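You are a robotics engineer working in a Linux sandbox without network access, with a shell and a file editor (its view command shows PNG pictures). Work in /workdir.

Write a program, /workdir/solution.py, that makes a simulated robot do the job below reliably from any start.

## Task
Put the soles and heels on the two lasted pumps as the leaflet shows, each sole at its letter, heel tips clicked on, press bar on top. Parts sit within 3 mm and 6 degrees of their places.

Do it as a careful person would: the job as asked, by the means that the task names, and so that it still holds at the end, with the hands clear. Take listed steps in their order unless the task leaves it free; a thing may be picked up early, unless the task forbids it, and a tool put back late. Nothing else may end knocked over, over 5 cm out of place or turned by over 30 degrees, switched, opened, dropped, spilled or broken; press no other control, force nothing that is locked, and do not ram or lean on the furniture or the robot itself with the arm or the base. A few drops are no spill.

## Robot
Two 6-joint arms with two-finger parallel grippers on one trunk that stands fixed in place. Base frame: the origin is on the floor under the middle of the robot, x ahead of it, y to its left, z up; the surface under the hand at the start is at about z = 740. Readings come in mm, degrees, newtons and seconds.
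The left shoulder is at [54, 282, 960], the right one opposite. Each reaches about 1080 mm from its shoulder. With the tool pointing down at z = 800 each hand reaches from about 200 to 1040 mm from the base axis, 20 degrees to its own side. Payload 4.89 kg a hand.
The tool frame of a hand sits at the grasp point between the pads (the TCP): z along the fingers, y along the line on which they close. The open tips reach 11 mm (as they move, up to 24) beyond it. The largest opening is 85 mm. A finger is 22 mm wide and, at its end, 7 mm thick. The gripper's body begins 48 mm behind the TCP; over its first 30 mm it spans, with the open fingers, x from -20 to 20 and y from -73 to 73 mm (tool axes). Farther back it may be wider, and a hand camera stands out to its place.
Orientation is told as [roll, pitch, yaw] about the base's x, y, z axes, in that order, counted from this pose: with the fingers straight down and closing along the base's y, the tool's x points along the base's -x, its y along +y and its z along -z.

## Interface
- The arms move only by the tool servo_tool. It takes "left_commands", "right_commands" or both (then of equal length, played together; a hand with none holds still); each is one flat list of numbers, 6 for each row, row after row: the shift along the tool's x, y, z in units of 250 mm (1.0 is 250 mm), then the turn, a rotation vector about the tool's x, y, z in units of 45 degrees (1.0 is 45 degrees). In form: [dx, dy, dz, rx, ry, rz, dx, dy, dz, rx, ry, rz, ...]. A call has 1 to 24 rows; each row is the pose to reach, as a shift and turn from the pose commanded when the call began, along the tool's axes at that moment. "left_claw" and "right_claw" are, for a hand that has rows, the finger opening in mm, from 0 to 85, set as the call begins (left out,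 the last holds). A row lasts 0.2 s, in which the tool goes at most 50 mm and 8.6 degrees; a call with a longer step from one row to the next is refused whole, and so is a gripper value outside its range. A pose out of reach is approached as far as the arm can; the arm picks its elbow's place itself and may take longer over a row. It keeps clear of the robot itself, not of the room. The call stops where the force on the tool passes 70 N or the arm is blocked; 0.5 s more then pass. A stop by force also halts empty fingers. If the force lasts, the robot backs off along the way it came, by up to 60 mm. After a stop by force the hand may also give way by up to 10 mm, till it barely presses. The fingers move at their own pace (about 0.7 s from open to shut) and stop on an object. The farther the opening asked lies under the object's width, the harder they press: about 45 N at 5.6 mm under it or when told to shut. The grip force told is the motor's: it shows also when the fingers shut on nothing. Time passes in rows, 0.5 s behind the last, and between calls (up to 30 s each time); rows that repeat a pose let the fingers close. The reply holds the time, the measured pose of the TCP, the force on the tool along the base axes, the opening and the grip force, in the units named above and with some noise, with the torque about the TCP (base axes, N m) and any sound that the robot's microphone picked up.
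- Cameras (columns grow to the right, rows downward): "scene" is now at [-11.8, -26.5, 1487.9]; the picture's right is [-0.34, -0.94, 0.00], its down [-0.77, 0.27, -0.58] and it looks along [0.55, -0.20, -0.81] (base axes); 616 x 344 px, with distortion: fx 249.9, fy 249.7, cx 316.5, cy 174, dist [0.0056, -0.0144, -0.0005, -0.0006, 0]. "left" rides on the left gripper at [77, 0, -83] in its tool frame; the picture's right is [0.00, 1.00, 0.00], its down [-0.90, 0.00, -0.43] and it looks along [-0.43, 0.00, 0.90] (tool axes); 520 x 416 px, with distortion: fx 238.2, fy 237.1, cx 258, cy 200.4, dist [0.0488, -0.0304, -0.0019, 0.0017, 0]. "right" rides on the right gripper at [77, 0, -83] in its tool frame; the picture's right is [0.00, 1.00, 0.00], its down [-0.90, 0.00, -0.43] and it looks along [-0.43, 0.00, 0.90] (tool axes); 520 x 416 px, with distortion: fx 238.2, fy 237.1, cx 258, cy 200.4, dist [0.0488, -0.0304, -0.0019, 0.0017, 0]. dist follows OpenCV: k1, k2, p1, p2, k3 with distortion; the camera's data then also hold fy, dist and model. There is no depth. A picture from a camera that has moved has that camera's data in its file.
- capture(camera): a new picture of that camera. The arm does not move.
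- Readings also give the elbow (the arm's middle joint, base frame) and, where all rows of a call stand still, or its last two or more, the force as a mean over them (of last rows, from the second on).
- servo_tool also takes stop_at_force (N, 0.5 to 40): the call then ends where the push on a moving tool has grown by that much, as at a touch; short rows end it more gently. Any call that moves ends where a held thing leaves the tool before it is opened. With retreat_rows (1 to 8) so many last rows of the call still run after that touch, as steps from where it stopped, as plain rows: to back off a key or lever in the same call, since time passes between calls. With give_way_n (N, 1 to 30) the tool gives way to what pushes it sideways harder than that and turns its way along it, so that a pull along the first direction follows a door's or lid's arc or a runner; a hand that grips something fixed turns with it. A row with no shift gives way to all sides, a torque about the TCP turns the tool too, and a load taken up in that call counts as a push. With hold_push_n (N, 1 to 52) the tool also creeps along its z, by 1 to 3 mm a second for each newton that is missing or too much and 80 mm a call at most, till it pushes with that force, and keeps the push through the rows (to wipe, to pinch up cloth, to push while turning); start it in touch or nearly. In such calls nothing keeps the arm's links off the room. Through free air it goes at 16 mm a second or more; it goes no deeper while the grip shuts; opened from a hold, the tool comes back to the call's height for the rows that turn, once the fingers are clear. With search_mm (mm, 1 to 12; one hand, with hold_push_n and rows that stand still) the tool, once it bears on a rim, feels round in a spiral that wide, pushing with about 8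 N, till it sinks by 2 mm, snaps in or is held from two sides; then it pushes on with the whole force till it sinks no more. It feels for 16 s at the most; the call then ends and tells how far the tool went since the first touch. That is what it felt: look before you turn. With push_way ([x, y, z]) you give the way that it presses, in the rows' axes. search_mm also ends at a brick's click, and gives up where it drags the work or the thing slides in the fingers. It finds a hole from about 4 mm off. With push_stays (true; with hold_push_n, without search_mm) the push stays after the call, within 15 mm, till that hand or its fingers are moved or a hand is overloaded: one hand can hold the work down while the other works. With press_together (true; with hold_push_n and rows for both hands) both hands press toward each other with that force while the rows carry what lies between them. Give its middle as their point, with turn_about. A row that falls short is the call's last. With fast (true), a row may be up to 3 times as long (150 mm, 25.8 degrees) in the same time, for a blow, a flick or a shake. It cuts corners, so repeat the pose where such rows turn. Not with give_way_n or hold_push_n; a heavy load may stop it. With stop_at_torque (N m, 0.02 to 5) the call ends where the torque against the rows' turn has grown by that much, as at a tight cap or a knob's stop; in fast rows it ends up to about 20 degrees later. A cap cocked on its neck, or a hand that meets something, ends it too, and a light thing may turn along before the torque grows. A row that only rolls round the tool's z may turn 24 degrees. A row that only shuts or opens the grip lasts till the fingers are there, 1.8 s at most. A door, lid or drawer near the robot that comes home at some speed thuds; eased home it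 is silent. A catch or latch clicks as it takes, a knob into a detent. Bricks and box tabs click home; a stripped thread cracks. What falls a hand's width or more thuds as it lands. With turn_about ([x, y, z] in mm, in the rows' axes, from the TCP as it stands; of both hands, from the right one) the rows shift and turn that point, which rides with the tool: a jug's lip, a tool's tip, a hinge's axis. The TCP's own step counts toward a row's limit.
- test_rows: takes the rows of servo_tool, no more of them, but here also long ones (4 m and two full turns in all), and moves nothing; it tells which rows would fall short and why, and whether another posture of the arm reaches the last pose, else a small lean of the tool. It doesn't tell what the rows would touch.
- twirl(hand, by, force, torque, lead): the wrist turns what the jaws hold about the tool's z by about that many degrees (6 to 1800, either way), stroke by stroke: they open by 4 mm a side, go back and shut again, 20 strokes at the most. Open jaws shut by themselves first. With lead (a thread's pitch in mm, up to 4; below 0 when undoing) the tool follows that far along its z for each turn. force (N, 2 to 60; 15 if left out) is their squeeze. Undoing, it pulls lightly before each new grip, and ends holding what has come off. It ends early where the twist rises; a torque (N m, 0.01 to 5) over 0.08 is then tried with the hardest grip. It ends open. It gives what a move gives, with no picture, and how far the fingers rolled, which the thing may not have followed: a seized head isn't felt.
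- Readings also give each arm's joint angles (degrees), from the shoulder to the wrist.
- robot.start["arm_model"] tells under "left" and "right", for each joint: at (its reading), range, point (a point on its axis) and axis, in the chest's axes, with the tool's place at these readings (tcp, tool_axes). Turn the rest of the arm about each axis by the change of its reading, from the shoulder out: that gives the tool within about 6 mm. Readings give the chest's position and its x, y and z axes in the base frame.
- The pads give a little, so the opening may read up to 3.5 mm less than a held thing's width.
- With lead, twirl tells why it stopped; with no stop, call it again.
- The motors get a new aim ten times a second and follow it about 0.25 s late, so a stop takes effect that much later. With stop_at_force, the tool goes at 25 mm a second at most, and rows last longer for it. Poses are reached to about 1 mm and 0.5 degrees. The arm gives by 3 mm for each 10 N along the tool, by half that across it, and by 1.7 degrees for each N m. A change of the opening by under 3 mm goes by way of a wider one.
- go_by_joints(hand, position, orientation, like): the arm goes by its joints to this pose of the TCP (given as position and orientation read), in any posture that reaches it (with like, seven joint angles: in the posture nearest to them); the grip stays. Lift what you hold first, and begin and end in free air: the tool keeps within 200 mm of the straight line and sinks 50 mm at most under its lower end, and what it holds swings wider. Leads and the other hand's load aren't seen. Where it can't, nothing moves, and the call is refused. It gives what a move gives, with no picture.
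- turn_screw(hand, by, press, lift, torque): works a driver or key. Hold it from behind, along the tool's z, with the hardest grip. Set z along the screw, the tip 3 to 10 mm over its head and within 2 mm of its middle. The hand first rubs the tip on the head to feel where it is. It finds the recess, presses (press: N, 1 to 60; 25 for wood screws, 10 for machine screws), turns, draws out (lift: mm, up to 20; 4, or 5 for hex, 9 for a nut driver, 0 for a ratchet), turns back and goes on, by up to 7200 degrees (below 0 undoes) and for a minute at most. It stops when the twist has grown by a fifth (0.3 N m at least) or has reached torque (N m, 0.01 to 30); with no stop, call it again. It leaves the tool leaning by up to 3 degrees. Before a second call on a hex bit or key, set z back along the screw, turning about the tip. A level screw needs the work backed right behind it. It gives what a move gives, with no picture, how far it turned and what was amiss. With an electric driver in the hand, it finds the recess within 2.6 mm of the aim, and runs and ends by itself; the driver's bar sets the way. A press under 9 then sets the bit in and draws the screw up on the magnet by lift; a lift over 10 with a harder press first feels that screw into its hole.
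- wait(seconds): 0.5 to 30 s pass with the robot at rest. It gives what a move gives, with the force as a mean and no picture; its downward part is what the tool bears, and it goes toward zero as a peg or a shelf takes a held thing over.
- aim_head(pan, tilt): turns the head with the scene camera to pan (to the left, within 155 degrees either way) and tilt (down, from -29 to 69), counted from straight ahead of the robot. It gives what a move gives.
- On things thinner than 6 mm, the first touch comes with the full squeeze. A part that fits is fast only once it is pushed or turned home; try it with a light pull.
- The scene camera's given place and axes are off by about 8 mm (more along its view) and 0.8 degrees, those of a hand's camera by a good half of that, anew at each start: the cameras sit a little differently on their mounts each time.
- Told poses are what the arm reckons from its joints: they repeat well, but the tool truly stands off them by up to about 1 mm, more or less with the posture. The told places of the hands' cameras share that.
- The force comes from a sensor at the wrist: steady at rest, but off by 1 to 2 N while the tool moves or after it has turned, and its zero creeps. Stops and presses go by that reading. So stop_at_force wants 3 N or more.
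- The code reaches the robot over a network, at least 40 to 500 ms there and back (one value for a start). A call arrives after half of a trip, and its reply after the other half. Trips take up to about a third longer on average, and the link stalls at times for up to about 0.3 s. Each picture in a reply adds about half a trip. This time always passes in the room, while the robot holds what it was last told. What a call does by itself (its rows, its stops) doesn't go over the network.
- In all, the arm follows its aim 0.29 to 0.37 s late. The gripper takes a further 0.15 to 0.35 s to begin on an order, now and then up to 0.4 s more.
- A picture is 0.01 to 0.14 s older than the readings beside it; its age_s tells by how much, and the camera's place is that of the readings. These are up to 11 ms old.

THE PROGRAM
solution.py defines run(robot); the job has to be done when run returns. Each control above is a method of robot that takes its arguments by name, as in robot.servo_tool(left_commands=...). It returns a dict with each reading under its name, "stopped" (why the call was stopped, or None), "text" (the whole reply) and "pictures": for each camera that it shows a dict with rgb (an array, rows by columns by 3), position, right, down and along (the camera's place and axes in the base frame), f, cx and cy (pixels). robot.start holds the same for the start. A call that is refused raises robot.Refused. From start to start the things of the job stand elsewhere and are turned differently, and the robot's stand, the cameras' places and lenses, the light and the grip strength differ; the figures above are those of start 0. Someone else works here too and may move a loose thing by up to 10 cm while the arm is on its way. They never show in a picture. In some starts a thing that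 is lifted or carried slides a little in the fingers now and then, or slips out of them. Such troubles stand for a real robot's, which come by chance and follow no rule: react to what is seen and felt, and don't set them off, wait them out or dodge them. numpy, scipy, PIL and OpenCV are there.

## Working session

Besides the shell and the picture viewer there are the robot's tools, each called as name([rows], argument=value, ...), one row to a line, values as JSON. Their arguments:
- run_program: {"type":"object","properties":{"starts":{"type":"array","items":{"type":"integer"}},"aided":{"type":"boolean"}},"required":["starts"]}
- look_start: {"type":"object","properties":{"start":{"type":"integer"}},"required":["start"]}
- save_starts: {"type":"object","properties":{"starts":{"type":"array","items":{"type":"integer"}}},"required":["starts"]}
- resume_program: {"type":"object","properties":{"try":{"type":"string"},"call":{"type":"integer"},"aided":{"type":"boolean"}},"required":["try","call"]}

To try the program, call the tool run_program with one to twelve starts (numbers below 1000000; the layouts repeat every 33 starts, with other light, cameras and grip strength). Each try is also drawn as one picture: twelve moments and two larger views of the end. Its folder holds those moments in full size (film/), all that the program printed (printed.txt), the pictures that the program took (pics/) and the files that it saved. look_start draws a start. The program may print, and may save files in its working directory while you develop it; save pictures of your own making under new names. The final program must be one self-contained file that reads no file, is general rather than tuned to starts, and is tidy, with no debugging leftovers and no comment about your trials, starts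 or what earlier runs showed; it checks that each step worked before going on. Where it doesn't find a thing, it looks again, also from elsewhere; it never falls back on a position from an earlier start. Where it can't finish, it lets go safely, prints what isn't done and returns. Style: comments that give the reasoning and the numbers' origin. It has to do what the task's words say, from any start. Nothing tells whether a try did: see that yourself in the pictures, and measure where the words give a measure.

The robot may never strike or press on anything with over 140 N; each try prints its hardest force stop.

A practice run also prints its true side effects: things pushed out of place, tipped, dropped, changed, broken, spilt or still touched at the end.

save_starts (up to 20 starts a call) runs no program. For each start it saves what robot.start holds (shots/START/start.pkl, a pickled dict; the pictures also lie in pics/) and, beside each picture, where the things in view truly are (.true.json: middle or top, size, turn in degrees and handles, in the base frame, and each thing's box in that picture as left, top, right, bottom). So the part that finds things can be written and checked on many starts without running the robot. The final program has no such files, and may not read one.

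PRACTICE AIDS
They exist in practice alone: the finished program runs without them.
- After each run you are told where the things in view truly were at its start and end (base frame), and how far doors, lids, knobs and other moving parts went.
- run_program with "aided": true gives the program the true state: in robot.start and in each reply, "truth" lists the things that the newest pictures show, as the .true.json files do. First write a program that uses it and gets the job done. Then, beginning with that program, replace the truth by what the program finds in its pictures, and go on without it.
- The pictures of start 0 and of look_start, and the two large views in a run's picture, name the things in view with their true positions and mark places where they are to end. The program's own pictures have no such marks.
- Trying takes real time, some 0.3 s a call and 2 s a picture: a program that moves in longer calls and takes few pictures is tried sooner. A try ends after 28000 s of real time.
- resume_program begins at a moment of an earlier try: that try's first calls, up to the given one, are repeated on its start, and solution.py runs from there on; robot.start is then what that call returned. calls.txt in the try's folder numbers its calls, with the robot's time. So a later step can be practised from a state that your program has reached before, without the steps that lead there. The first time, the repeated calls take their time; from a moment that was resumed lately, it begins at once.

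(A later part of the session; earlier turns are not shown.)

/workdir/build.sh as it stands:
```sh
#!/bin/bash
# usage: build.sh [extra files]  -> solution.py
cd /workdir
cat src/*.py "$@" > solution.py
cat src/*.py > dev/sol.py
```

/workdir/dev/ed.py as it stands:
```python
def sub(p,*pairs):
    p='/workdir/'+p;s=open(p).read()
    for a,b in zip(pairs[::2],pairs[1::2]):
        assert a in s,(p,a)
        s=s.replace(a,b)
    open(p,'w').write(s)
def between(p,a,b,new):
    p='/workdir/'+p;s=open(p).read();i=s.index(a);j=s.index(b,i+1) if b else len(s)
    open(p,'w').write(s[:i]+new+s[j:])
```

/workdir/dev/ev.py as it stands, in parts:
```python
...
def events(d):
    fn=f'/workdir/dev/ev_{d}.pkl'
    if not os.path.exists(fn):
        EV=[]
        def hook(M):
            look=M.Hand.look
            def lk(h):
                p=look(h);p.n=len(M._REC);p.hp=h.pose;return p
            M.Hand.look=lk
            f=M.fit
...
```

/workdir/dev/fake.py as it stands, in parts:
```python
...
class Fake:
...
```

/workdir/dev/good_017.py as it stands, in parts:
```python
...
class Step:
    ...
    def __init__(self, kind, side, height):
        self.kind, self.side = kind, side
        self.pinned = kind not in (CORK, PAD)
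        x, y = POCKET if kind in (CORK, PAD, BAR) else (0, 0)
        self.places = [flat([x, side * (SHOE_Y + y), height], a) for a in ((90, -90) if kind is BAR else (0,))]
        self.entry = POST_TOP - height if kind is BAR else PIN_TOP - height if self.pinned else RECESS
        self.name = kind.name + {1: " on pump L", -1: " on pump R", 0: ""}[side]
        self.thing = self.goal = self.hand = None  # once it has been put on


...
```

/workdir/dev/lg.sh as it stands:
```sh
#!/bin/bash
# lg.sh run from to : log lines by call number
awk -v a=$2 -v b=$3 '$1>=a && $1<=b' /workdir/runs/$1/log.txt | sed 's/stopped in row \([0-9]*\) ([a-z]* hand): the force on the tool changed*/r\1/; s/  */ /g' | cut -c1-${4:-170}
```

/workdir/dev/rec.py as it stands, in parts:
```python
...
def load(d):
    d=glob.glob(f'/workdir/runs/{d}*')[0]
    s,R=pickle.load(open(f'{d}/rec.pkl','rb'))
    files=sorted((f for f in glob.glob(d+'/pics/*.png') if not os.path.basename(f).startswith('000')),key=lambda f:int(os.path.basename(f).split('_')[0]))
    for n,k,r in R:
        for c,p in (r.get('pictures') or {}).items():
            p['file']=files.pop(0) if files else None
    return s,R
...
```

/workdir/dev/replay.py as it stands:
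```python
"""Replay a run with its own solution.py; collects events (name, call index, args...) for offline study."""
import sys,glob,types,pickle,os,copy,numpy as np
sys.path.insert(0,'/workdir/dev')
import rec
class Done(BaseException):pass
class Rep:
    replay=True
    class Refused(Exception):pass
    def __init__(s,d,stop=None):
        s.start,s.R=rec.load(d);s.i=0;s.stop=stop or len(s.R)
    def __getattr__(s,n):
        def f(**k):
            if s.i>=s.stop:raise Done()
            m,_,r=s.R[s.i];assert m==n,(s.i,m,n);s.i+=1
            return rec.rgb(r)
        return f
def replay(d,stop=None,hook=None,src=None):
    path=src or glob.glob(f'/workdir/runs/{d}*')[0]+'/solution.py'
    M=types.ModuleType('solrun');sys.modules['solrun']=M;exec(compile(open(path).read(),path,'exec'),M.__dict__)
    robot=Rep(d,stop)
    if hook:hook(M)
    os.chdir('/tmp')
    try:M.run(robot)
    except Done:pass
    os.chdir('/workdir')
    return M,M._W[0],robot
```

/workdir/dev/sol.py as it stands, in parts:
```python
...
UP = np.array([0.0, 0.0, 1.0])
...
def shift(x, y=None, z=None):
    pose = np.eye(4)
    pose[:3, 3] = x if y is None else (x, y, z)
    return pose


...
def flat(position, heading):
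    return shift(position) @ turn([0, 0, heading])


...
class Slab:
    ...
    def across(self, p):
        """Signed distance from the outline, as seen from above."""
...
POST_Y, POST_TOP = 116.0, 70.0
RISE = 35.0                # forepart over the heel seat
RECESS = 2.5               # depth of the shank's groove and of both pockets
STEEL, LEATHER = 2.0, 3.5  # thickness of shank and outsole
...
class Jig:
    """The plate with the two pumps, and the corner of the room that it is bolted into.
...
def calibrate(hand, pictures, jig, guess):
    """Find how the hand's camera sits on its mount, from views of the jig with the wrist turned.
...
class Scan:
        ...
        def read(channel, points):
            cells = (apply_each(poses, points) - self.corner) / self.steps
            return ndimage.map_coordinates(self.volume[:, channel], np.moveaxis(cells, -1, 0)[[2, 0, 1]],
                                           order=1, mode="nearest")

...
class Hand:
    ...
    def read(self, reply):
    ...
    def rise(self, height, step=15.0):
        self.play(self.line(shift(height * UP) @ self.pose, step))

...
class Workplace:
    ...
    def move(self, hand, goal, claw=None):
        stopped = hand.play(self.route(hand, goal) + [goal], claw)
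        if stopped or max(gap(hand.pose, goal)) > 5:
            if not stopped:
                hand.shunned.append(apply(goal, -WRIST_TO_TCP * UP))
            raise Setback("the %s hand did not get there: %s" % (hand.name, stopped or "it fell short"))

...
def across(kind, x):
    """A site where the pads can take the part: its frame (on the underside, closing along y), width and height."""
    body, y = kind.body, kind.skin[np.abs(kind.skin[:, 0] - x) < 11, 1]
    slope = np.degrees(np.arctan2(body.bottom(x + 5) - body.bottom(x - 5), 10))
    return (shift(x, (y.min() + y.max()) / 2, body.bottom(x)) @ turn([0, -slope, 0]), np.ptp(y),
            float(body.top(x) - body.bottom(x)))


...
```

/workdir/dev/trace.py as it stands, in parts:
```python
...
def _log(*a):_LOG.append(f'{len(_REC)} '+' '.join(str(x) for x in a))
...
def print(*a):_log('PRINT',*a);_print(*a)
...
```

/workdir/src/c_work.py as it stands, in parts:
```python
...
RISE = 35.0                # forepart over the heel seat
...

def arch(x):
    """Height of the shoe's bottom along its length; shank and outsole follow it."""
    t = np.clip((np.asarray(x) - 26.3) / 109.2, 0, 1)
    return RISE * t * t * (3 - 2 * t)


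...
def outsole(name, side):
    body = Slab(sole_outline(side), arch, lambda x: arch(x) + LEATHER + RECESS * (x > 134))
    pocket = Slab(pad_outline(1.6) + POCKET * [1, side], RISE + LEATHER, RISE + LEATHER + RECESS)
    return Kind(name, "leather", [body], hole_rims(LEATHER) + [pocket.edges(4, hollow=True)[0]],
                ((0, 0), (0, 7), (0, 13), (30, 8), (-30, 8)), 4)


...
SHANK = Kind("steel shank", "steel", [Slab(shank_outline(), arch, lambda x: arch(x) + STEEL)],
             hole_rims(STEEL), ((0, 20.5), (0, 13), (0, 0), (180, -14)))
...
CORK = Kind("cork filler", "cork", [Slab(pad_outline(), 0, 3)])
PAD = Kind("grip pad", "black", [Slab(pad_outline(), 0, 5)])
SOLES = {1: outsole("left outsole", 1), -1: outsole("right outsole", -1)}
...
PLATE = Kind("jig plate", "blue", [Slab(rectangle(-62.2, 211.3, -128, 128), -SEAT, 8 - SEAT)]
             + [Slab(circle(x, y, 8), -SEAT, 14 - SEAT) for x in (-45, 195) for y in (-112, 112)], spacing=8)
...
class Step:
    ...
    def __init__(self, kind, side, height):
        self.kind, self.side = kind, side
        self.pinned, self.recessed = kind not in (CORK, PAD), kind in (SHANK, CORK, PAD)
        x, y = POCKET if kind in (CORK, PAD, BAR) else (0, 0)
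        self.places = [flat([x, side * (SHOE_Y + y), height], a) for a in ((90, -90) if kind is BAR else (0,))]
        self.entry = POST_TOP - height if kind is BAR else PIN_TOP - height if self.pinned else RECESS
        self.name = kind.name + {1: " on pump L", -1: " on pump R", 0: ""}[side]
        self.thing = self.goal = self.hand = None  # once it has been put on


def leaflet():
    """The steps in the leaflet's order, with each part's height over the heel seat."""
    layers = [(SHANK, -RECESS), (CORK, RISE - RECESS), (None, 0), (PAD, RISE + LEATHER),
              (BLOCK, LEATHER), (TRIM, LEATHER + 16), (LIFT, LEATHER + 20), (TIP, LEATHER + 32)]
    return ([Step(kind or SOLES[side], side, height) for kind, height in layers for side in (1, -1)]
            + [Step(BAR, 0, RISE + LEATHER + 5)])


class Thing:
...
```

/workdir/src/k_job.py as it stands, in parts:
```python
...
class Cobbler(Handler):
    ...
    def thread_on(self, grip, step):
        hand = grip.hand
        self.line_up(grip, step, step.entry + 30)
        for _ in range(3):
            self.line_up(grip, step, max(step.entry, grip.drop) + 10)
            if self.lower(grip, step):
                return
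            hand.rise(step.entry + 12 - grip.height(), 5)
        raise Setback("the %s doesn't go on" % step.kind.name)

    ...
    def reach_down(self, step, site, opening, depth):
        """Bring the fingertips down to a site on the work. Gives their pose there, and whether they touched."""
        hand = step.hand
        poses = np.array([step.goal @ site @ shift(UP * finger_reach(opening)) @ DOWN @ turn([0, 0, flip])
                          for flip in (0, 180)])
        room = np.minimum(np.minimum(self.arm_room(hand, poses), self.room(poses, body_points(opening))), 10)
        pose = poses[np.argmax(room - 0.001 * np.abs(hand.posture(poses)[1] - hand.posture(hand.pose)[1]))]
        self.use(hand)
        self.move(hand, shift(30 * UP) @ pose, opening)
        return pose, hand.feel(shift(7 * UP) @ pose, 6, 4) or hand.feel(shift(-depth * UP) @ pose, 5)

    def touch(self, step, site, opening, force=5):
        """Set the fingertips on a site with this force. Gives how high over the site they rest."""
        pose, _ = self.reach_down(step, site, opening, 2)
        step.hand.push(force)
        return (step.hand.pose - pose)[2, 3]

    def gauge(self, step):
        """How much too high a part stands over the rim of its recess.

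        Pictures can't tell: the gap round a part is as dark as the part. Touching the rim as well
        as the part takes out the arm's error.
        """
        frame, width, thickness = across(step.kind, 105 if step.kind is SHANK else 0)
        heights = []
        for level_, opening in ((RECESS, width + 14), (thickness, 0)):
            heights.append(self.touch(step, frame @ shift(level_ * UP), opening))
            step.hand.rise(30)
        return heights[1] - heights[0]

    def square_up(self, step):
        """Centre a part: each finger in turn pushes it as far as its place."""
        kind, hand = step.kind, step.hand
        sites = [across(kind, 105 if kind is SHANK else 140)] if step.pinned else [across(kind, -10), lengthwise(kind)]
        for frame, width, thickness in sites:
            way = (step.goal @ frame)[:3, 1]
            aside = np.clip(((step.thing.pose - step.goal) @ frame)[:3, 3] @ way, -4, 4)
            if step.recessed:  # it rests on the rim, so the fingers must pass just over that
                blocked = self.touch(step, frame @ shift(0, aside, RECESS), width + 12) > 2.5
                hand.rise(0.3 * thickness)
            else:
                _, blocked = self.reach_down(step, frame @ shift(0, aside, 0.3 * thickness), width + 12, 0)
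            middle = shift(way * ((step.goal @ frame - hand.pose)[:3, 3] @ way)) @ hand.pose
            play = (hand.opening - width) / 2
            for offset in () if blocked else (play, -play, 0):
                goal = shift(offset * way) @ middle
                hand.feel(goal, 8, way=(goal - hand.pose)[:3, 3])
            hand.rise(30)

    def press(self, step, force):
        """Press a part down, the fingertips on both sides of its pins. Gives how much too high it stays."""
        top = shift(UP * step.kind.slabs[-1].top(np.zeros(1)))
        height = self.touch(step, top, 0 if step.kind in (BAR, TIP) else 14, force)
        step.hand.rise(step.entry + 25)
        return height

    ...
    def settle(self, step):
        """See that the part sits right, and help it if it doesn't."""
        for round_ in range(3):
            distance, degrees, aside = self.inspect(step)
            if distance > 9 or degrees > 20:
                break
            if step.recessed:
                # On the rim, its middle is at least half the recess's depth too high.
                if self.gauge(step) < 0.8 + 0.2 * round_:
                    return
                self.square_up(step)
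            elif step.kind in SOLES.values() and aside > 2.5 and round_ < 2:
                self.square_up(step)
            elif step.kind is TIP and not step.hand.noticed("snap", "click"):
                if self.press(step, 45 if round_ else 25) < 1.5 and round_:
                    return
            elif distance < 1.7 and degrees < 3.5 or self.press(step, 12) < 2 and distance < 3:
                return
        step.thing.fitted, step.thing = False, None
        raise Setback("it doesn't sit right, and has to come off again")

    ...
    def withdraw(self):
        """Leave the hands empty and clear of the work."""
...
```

```bash
cd /workdir && for d in runs/01[5-9]*; do echo $d $(stat -c %y $d/solution.py | cut -c12-19) $(ls -tr $d/pics/*.png | head -1 | xargs stat -c %y | cut -c12-19) $(ls -t $d/pics/*.png | head -1 | xargs stat -c %y | cut -c12-19) $(stat -c %y $d/film.png | cut -c12-19) $(ls $d/pics/*.png | wc -l) $(wc -l < $d/calls.txt); done; stat -c %y dev/good_017.py; head -30 runs/019_start99/calls.txt | cut -c1-150; ls runs/019_start99/pics | head -20; nproc; uptime
```

```text
runs/015_start36 03:12:05 00:00:00 00:00:00 00:00:00 160 504
runs/016_start35 03:32:24 00:00:00 00:00:00 00:00:00 193 584
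runs/016_start36 03:32:24 00:00:00 00:00:00 00:00:00 174 499
runs/016_start40 03:32:23 00:00:00 00:00:00 00:00:00 75 201
runs/017_start40 03:48:07 00:00:00 00:00:00 00:00:00 181 544
runs/017_start45 03:47:53 00:00:00 00:00:00 00:00:00 179 523
runs/017_start47 03:48:07 00:00:00 00:00:00 00:00:00 279 885
runs/017_start53 03:47:53 00:00:00 00:00:00 00:00:00 195 605
runs/017_start54 03:47:53 00:00:00 00:00:00 00:00:00 187 568
runs/017_start65 03:47:52 00:00:00 00:00:00 00:00:00 202 645
runs/019_start99 04:38:52 00:00:00 00:00:00 00:00:00 180 648
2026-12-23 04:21:04.790937959 +0000
1 8.9 s servo_tool
2 13.0 s servo_tool
3 13.1 s capture
4 16.6 s servo_tool
5 16.7 s capture
6 19.6 s servo_tool
7 19.7 s capture
8 22.4 s servo_tool
9 22.5 s capture
10 25.4 s servo_tool
11 25.5 s capture
12 31.3 s servo_tool
13 31.4 s capture
14 35.3 s servo_tool
15 39.7 s servo_tool
16 39.8 s capture
17 44.1 s servo_tool
18 44.2 s capture
19 46.3 s servo_tool
20 46.4 s capture
21 49.3 s servo_tool
22 49.4 s capture
23 52.9 s servo_tool
24 53.0 s capture
25 57.9 s servo_tool
26 58.0 s capture
27 60.7 s servo_tool
28 60.8 s capture
29 62.5 s servo_tool
30 62.5 s capture
000_left.json
000_left.png
000_right.json
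000_right.png
000_scene.json
000_scene.png
004_right.json
004_right.png
007_right.json
007_right.png
009_right.json
009_right.png
012_right.json
012_right.png
014_right.json
014_right.png
017_right.json
017_right.png
021_left.json
021_left.png
2
 05:15:36 up  3:33,  0 users,  load average: 0.19, 0.06, 0.13
```

```bash
cd /workdir && cat > dev/x4.py <<'E'
import sys;sys.path.insert(0,'dev')
from replay import *
import re
src=open('dev/sol.py').read()
def mod(rise,rec_):
    M=types.ModuleType('m');exec(src.replace('RISE = 35.0','RISE = %s'%rise).replace('RECESS = 2.5','RECESS = %s'%rec_),M.__dict__);return M,M.Jig()
mods={k:mod(*k) for k in((35,2.5),(36,3),(35,3),(34,2.5),(37,3))}
for d in sys.argv[1:]:
    C=[]
    def hook(M):
        c=M.calibrate
        def cal(h,p,j,g):
            C.append((h,p,g));r=c(h,p,j,g)
            if len(C)==2:raise Done()
            return r
        M.calibrate=cal
    replay(d,None,hook)
    for h,p,g in C:
        o=[]
        for k,(M,J) in mods.items():
            h.mount_error=np.eye(4);T,s=M.calibrate(h,p,J,g);o.append('%.3f z%.1f x%.1f'%(s,T[2,3]-835,T[0,3]-587))
        print(d[-7:],h.name[0],' | '.join(o))
E
export OMP_NUM_THREADS=1; (timeout 500 python3 dev/x4.py 017_start40 017_start45 019_start99 > /tmp/o1 & timeout 500 python3 dev/x4.py 017_start53 017_start54 017_start65 >/tmp/o2; wait); cat /tmp/o1 /tmp/o2; dev/lg.sh 019_start99 220 240 150
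```

```text
start40 r 0.759 z0.1 x0.2 | 0.786 z-0.2 x0.1 | 0.776 z0.1 x0.2 | 0.738 z0.3 x0.2 | 0.768 z-0.5 x0.0
start40 l 0.743 z1.0 x0.3 | 0.767 z0.7 x0.2 | 0.751 z1.1 x0.3 | 0.711 z1.4 x0.3 | 0.747 z0.4 x-0.0
start45 r 0.765 z0.2 x0.3 | 0.791 z-0.1 x0.2 | 0.777 z0.1 x0.4 | 0.735 z0.5 x0.5 | 0.782 z-0.6 x0.2
start45 l 0.787 z0.1 x0.6 | 0.814 z-0.1 x0.6 | 0.795 z0.2 x0.6 | 0.739 z0.4 x0.6 | 0.802 z-0.5 x0.5
start99 r 0.808 z0.4 x0.3 | 0.837 z0.1 x0.2 | 0.814 z0.4 x0.4 | 0.776 z0.6 x0.5 | 0.820 z-0.3 x0.1
start99 l 0.741 z0.6 x0.6 | 0.765 z0.3 x0.5 | 0.744 z0.7 x0.6 | 0.713 z0.9 x0.7 | 0.764 z-0.1 x0.4
start53 r 0.776 z0.7 x0.6 | 0.800 z0.5 x0.6 | 0.783 z0.7 x0.7 | 0.746 z0.9 x0.7 | 0.787 z0.1 x0.6
start53 l 0.805 z0.4 x0.5 | 0.826 z0.4 x0.4 | 0.808 z0.5 x0.5 | 0.769 z0.4 x0.7 | 0.807 z0.3 x0.1
start54 r 0.806 z-0.1 x0.9 | 0.828 z-0.2 x0.8 | 0.805 z-0.0 x0.9 | 0.762 z0.2 x1.0 | 0.805 z-0.5 x0.7
start54 l 0.805 z-0.2 x-0.2 | 0.834 z-0.5 x-0.3 | 0.817 z-0.1 x-0.2 | 0.775 z0.1 x-0.2 | 0.820 z-0.8 x-0.4
start65 r 0.763 z-0.3 x0.3 | 0.784 z-0.6 x0.3 | 0.769 z-0.4 x0.3 | 0.725 z-0.3 x0.4 | 0.765 z-0.8 x0.2
start65 l 0.762 z0.2 x0.6 | 0.780 z0.1 x0.3 | 0.768 z0.2 x0.6 | 0.724 z0.3 x0.7 | 0.770 z-0.0 x0.1
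220 gauge 0.98 true(1.5 0.3 1.5)y0 t4
220 SQUARE_UP
222 play r 6 stop_at_f=6 off(-0.2 -0.0 -0.2) F(0.3 -0.7 0.1) w 52.4 
223 play r 6 stop_at_f=5 off(-0.5 -0.2 2.4) F(-1.1 0.1 4.4) w 52.4 
224 play r 4 hold_push=5 off(0.0 0.0 0.0) F(-1.1 0.2 4.3) w 52.4 
224 play touch 0.42
225 play rise 0.90 0.00 (-1.1 -0.1 4.4)
226 play r 5 stop_at_f=8 off(0.1 -0.1 -0.2) F(0.9 -2.1 2.5) w 52.4 
227 play r 9 stop_at_f=8 off(0.0 1.7 -0.4) F(0.3 4.0 2.9) w 52.4 
228 play r 3 stop_at_f=8 off(0.1 -2.0 -0.0) F(0.6 -2.4 3.8) w 52.4 
231 play r 6 stop_at_f=6 off(0.2 0.4 -0.1) F(0.7 0.1 0.4) w 58.5 
232 play r 6 stop_at_f=5 off(0.5 0.3 2.1) F(-0.1 0.0 3.2) w 58.5 
233 play r 4 hold_push=5 off(0.1 0.0 -0.1) F(-0.7 0.1 4.0) w 58.8 
233 play touch 0.05
234 play rise 0.90 0.00 (-0.7 0.1 3.6)
235 play r 6 stop_at_f=8 off(0.3 -0.2 -0.2) F(1.3 -0.4 2.7) w 58.8 
236 play r 9 stop_at_f=8 STOP r8 off(-5.6 0.4 0.3) F(-1.7 0.2 2.2) w 58.5 
237 play r 1 stop_at_f=8 off(-0.4 0.1 -0.2) F(0.0 1.3 5.1) w 58.5 
```

```bash
cd /workdir && cat > /tmp/e.py <<'E'
import sys;sys.path.insert(0,'/workdir/dev')
from ed import *
between('src/c_work.py','RISE = 35.0','def arch','''RISE = 36.0                # forepart over the heel seat
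RECESS = 3.0               # depth of the shank's groove and the cork's pocket
STEEL, LEATHER = 2.0, 3.0  # thickness of shank and outsole
FORESOLE = 2.0             # the outsole's raised forepart, with the pad's pocket in it


''')
sub('src/c_work.py','LEATHER + RECESS * (x > 134)','LEATHER + FORESOLE * (x > 134)','RISE + LEATHER + RECESS)','RISE + LEATHER + FORESOLE)',
'''        self.pinned, self.recessed = kind not in (CORK, PAD), kind in (SHANK, CORK, PAD)
''','''        self.pinned = kind not in (CORK, PAD)
        self.recess = {SHANK: RECESS, CORK: RECESS, PAD: FORESOLE}.get(kind, 0)
''','if self.pinned else RECESS','if self.pinned else self.recess')
between('src/k_job.py','        frame, width, thickness = across(step.kind, 105','    def square_up','''        frame, _, thickness = across(step.kind, 105 if step.kind is SHANK else 0)
        beside = (0, 23 * step.side) if step.kind is SHANK else (40, 0)
        heights = []
        for site in ((*beside, step.recess), (0, 0, max(thickness, step.recess))):
            heights.append(self.touch(step, frame @ shift(site), 0))
            step.hand.rise(30)
        return heights[1] - heights[0]

''')
between('src/k_job.py','            if step.recessed:  # it rests','            play = ','''            site = frame @ shift(0, aside, step.recess + 0.3 * thickness)
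            if step.recess:  # it rests on the rim, so the fingers must pass just over that
                height = self.touch(step, frame @ shift(0, aside, step.recess), width + 12)
                site = site @ shift(min(height, 2) * UP)
                hand.rise(30)
            pose, blocked = self.reach_down(step, site, width + 12, 0)
''')
sub('src/k_job.py','goal = shift(offset * way) @ middle','goal = shift((offset - aside) * way) @ pose','step.recessed','step.recess','< 0.8 + 0.2 * round_','< 0.6 + 0.2 * round_')
E
python3 /tmp/e.py; ./build.sh dev/trace.py; sed -n '/def square_up/,/def press/p' src/k_job.py; cat dev/fake.py
```

```text
    def square_up(self, step):
        """Centre a part: each finger in turn pushes it as far as its place."""
        kind, hand = step.kind, step.hand
        sites = [across(kind, 105 if kind is SHANK else 140)] if step.pinned else [across(kind, -10), lengthwise(kind)]
        for frame, width, thickness in sites:
            way = (step.goal @ frame)[:3, 1]
            aside = np.clip(((step.thing.pose - step.goal) @ frame)[:3, 3] @ way, -4, 4)
            site = frame @ shift(0, aside, step.recess + 0.3 * thickness)
            if step.recess:  # it rests on the rim, so the fingers must pass just over that
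                height = self.touch(step, frame @ shift(0, aside, step.recess), width + 12)
                site = site @ shift(min(height, 2) * UP)
                hand.rise(30)
            pose, blocked = self.reach_down(step, site, width + 12, 0)
            play = (hand.opening - width) / 2
            for offset in () if blocked else (play, -play, 0):
                goal = shift((offset - aside) * way) @ pose
                hand.feel(goal, 8, way=(goal - hand.pose)[:3, 3])
            hand.rise(30)

    def press(self, step, force):
# kinematic stand-in for the robot, to catch slips in the code
from sol import *
import pickle
class Fake:
    class Refused(Exception):pass
    def __init__(s,start):
        s.start=start;s.state=dict(start);s.T={};s.n=0
        for n in('left','right'):
            T=shift(start[n+'_position']);T[:3,:3]=Rotation.from_euler('xyz',start[n+'_orientation'],degrees=True).as_matrix()@DOWN[:3,:3];s.T[n]=T
    def servo_tool(s,**k):
        for n in s.T:
            if n+'_commands' in k:
                r=np.reshape(k[n+'_commands'],(-1,6));prev=np.eye(4);assert len(r)<=24
                for x in r:
                    M=shift(x[:3]*250)@turn(x[3:]*45);g=gap(prev,M);assert g[0]<=50 and g[1]<=8.6,g;prev=M
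                s.T[n]=s.T[n]@M;s.state['t']+=0.5+0.2*len(r)
                s.state[n+'_position']=s.T[n][:3,3].tolist();s.state[n+'_orientation']=Rotation.from_matrix(s.T[n][:3,:3]@DOWN[:3,:3]).as_euler('xyz',degrees=True).tolist()
                if n+'_claw' in k:s.state[n+'_grip_width']=k[n+'_claw']
        return dict(s.state)
    def capture(s,camera):
        p=dict(s.start['pictures'][camera])
        if camera!='scene':
            C=s.T[camera]@MOUNT;p.update(position=C[:3,3],right=C[:3,0],down=C[:3,1],along=C[:3,2])
        return dict(pictures={camera:p},truth=[])
```

```bash
cd /workdir && cat > /tmp/e.py <<'E'
import sys;sys.path.insert(0,'/workdir/dev')
from ed import *
sub('src/k_job.py','self.move(hand, shift(30 * UP) @ pose, opening)','self.move(hand, shift(step.clear * UP) @ pose, opening)','hand.rise(30)','hand.rise(step.clear)','rise(step.entry + 25)','rise(step.clear)','step.entry + 30','step.clear')
sub('src/c_work.py','''        self.name = kind.name + {''','''        self.clear = self.entry + 30
        self.name = kind.name + {''')
E
python3 /tmp/e.py; cat > dev/stress.py <<'E'
# ---- dev: misplace corks and pads on purpose ----
_lower=Cobbler.lower;_rng=np.random.default_rng()
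def _bad(W,g,s):
    if not s.pinned and _rng.random()<0.5:
        a=_rng.uniform(0,6.3);r=_rng.uniform(1.5,3.5)
        g.tool=flat([r*np.cos(a),r*np.sin(a),0],_rng.uniform(-5,5))@g.tool;_log(' STRESS')
    return _lower(W,g,s)
Cobbler.lower=_bad
E
./build.sh dev/trace.py dev/stress.py; cat > dev/x5.py <<'E'
import sys;sys.path.insert(0,'dev')
from fake import *
import rec
s,R=rec.load('019_start99')
W=Cobbler(Fake(s));W.jig_pose=shift(587,-170,835);W.things=[Thing(PLATE,W.jig_pose)]
for st in leaflet():
    st.hand=W.hands[0];st.goal=W.jig_pose@st.places[0];st.thing=Thing(st.kind,st.goal);st.thing.fitted=True;W.things.append(st.thing)
    if st.recess:print(st.name,W.gauge(st))
    if st.recess or st.kind in SOLES.values():W.square_up(st)
    if not st.recess:print(st.name,W.press(st,12))
W.withdraw()
E
OMP_NUM_THREADS=1 timeout 300 python3 dev/x5.py | tail -3
```

```text
heel tip on pump L -2.0
heel tip on pump R -2.0
press bar -2.0
```

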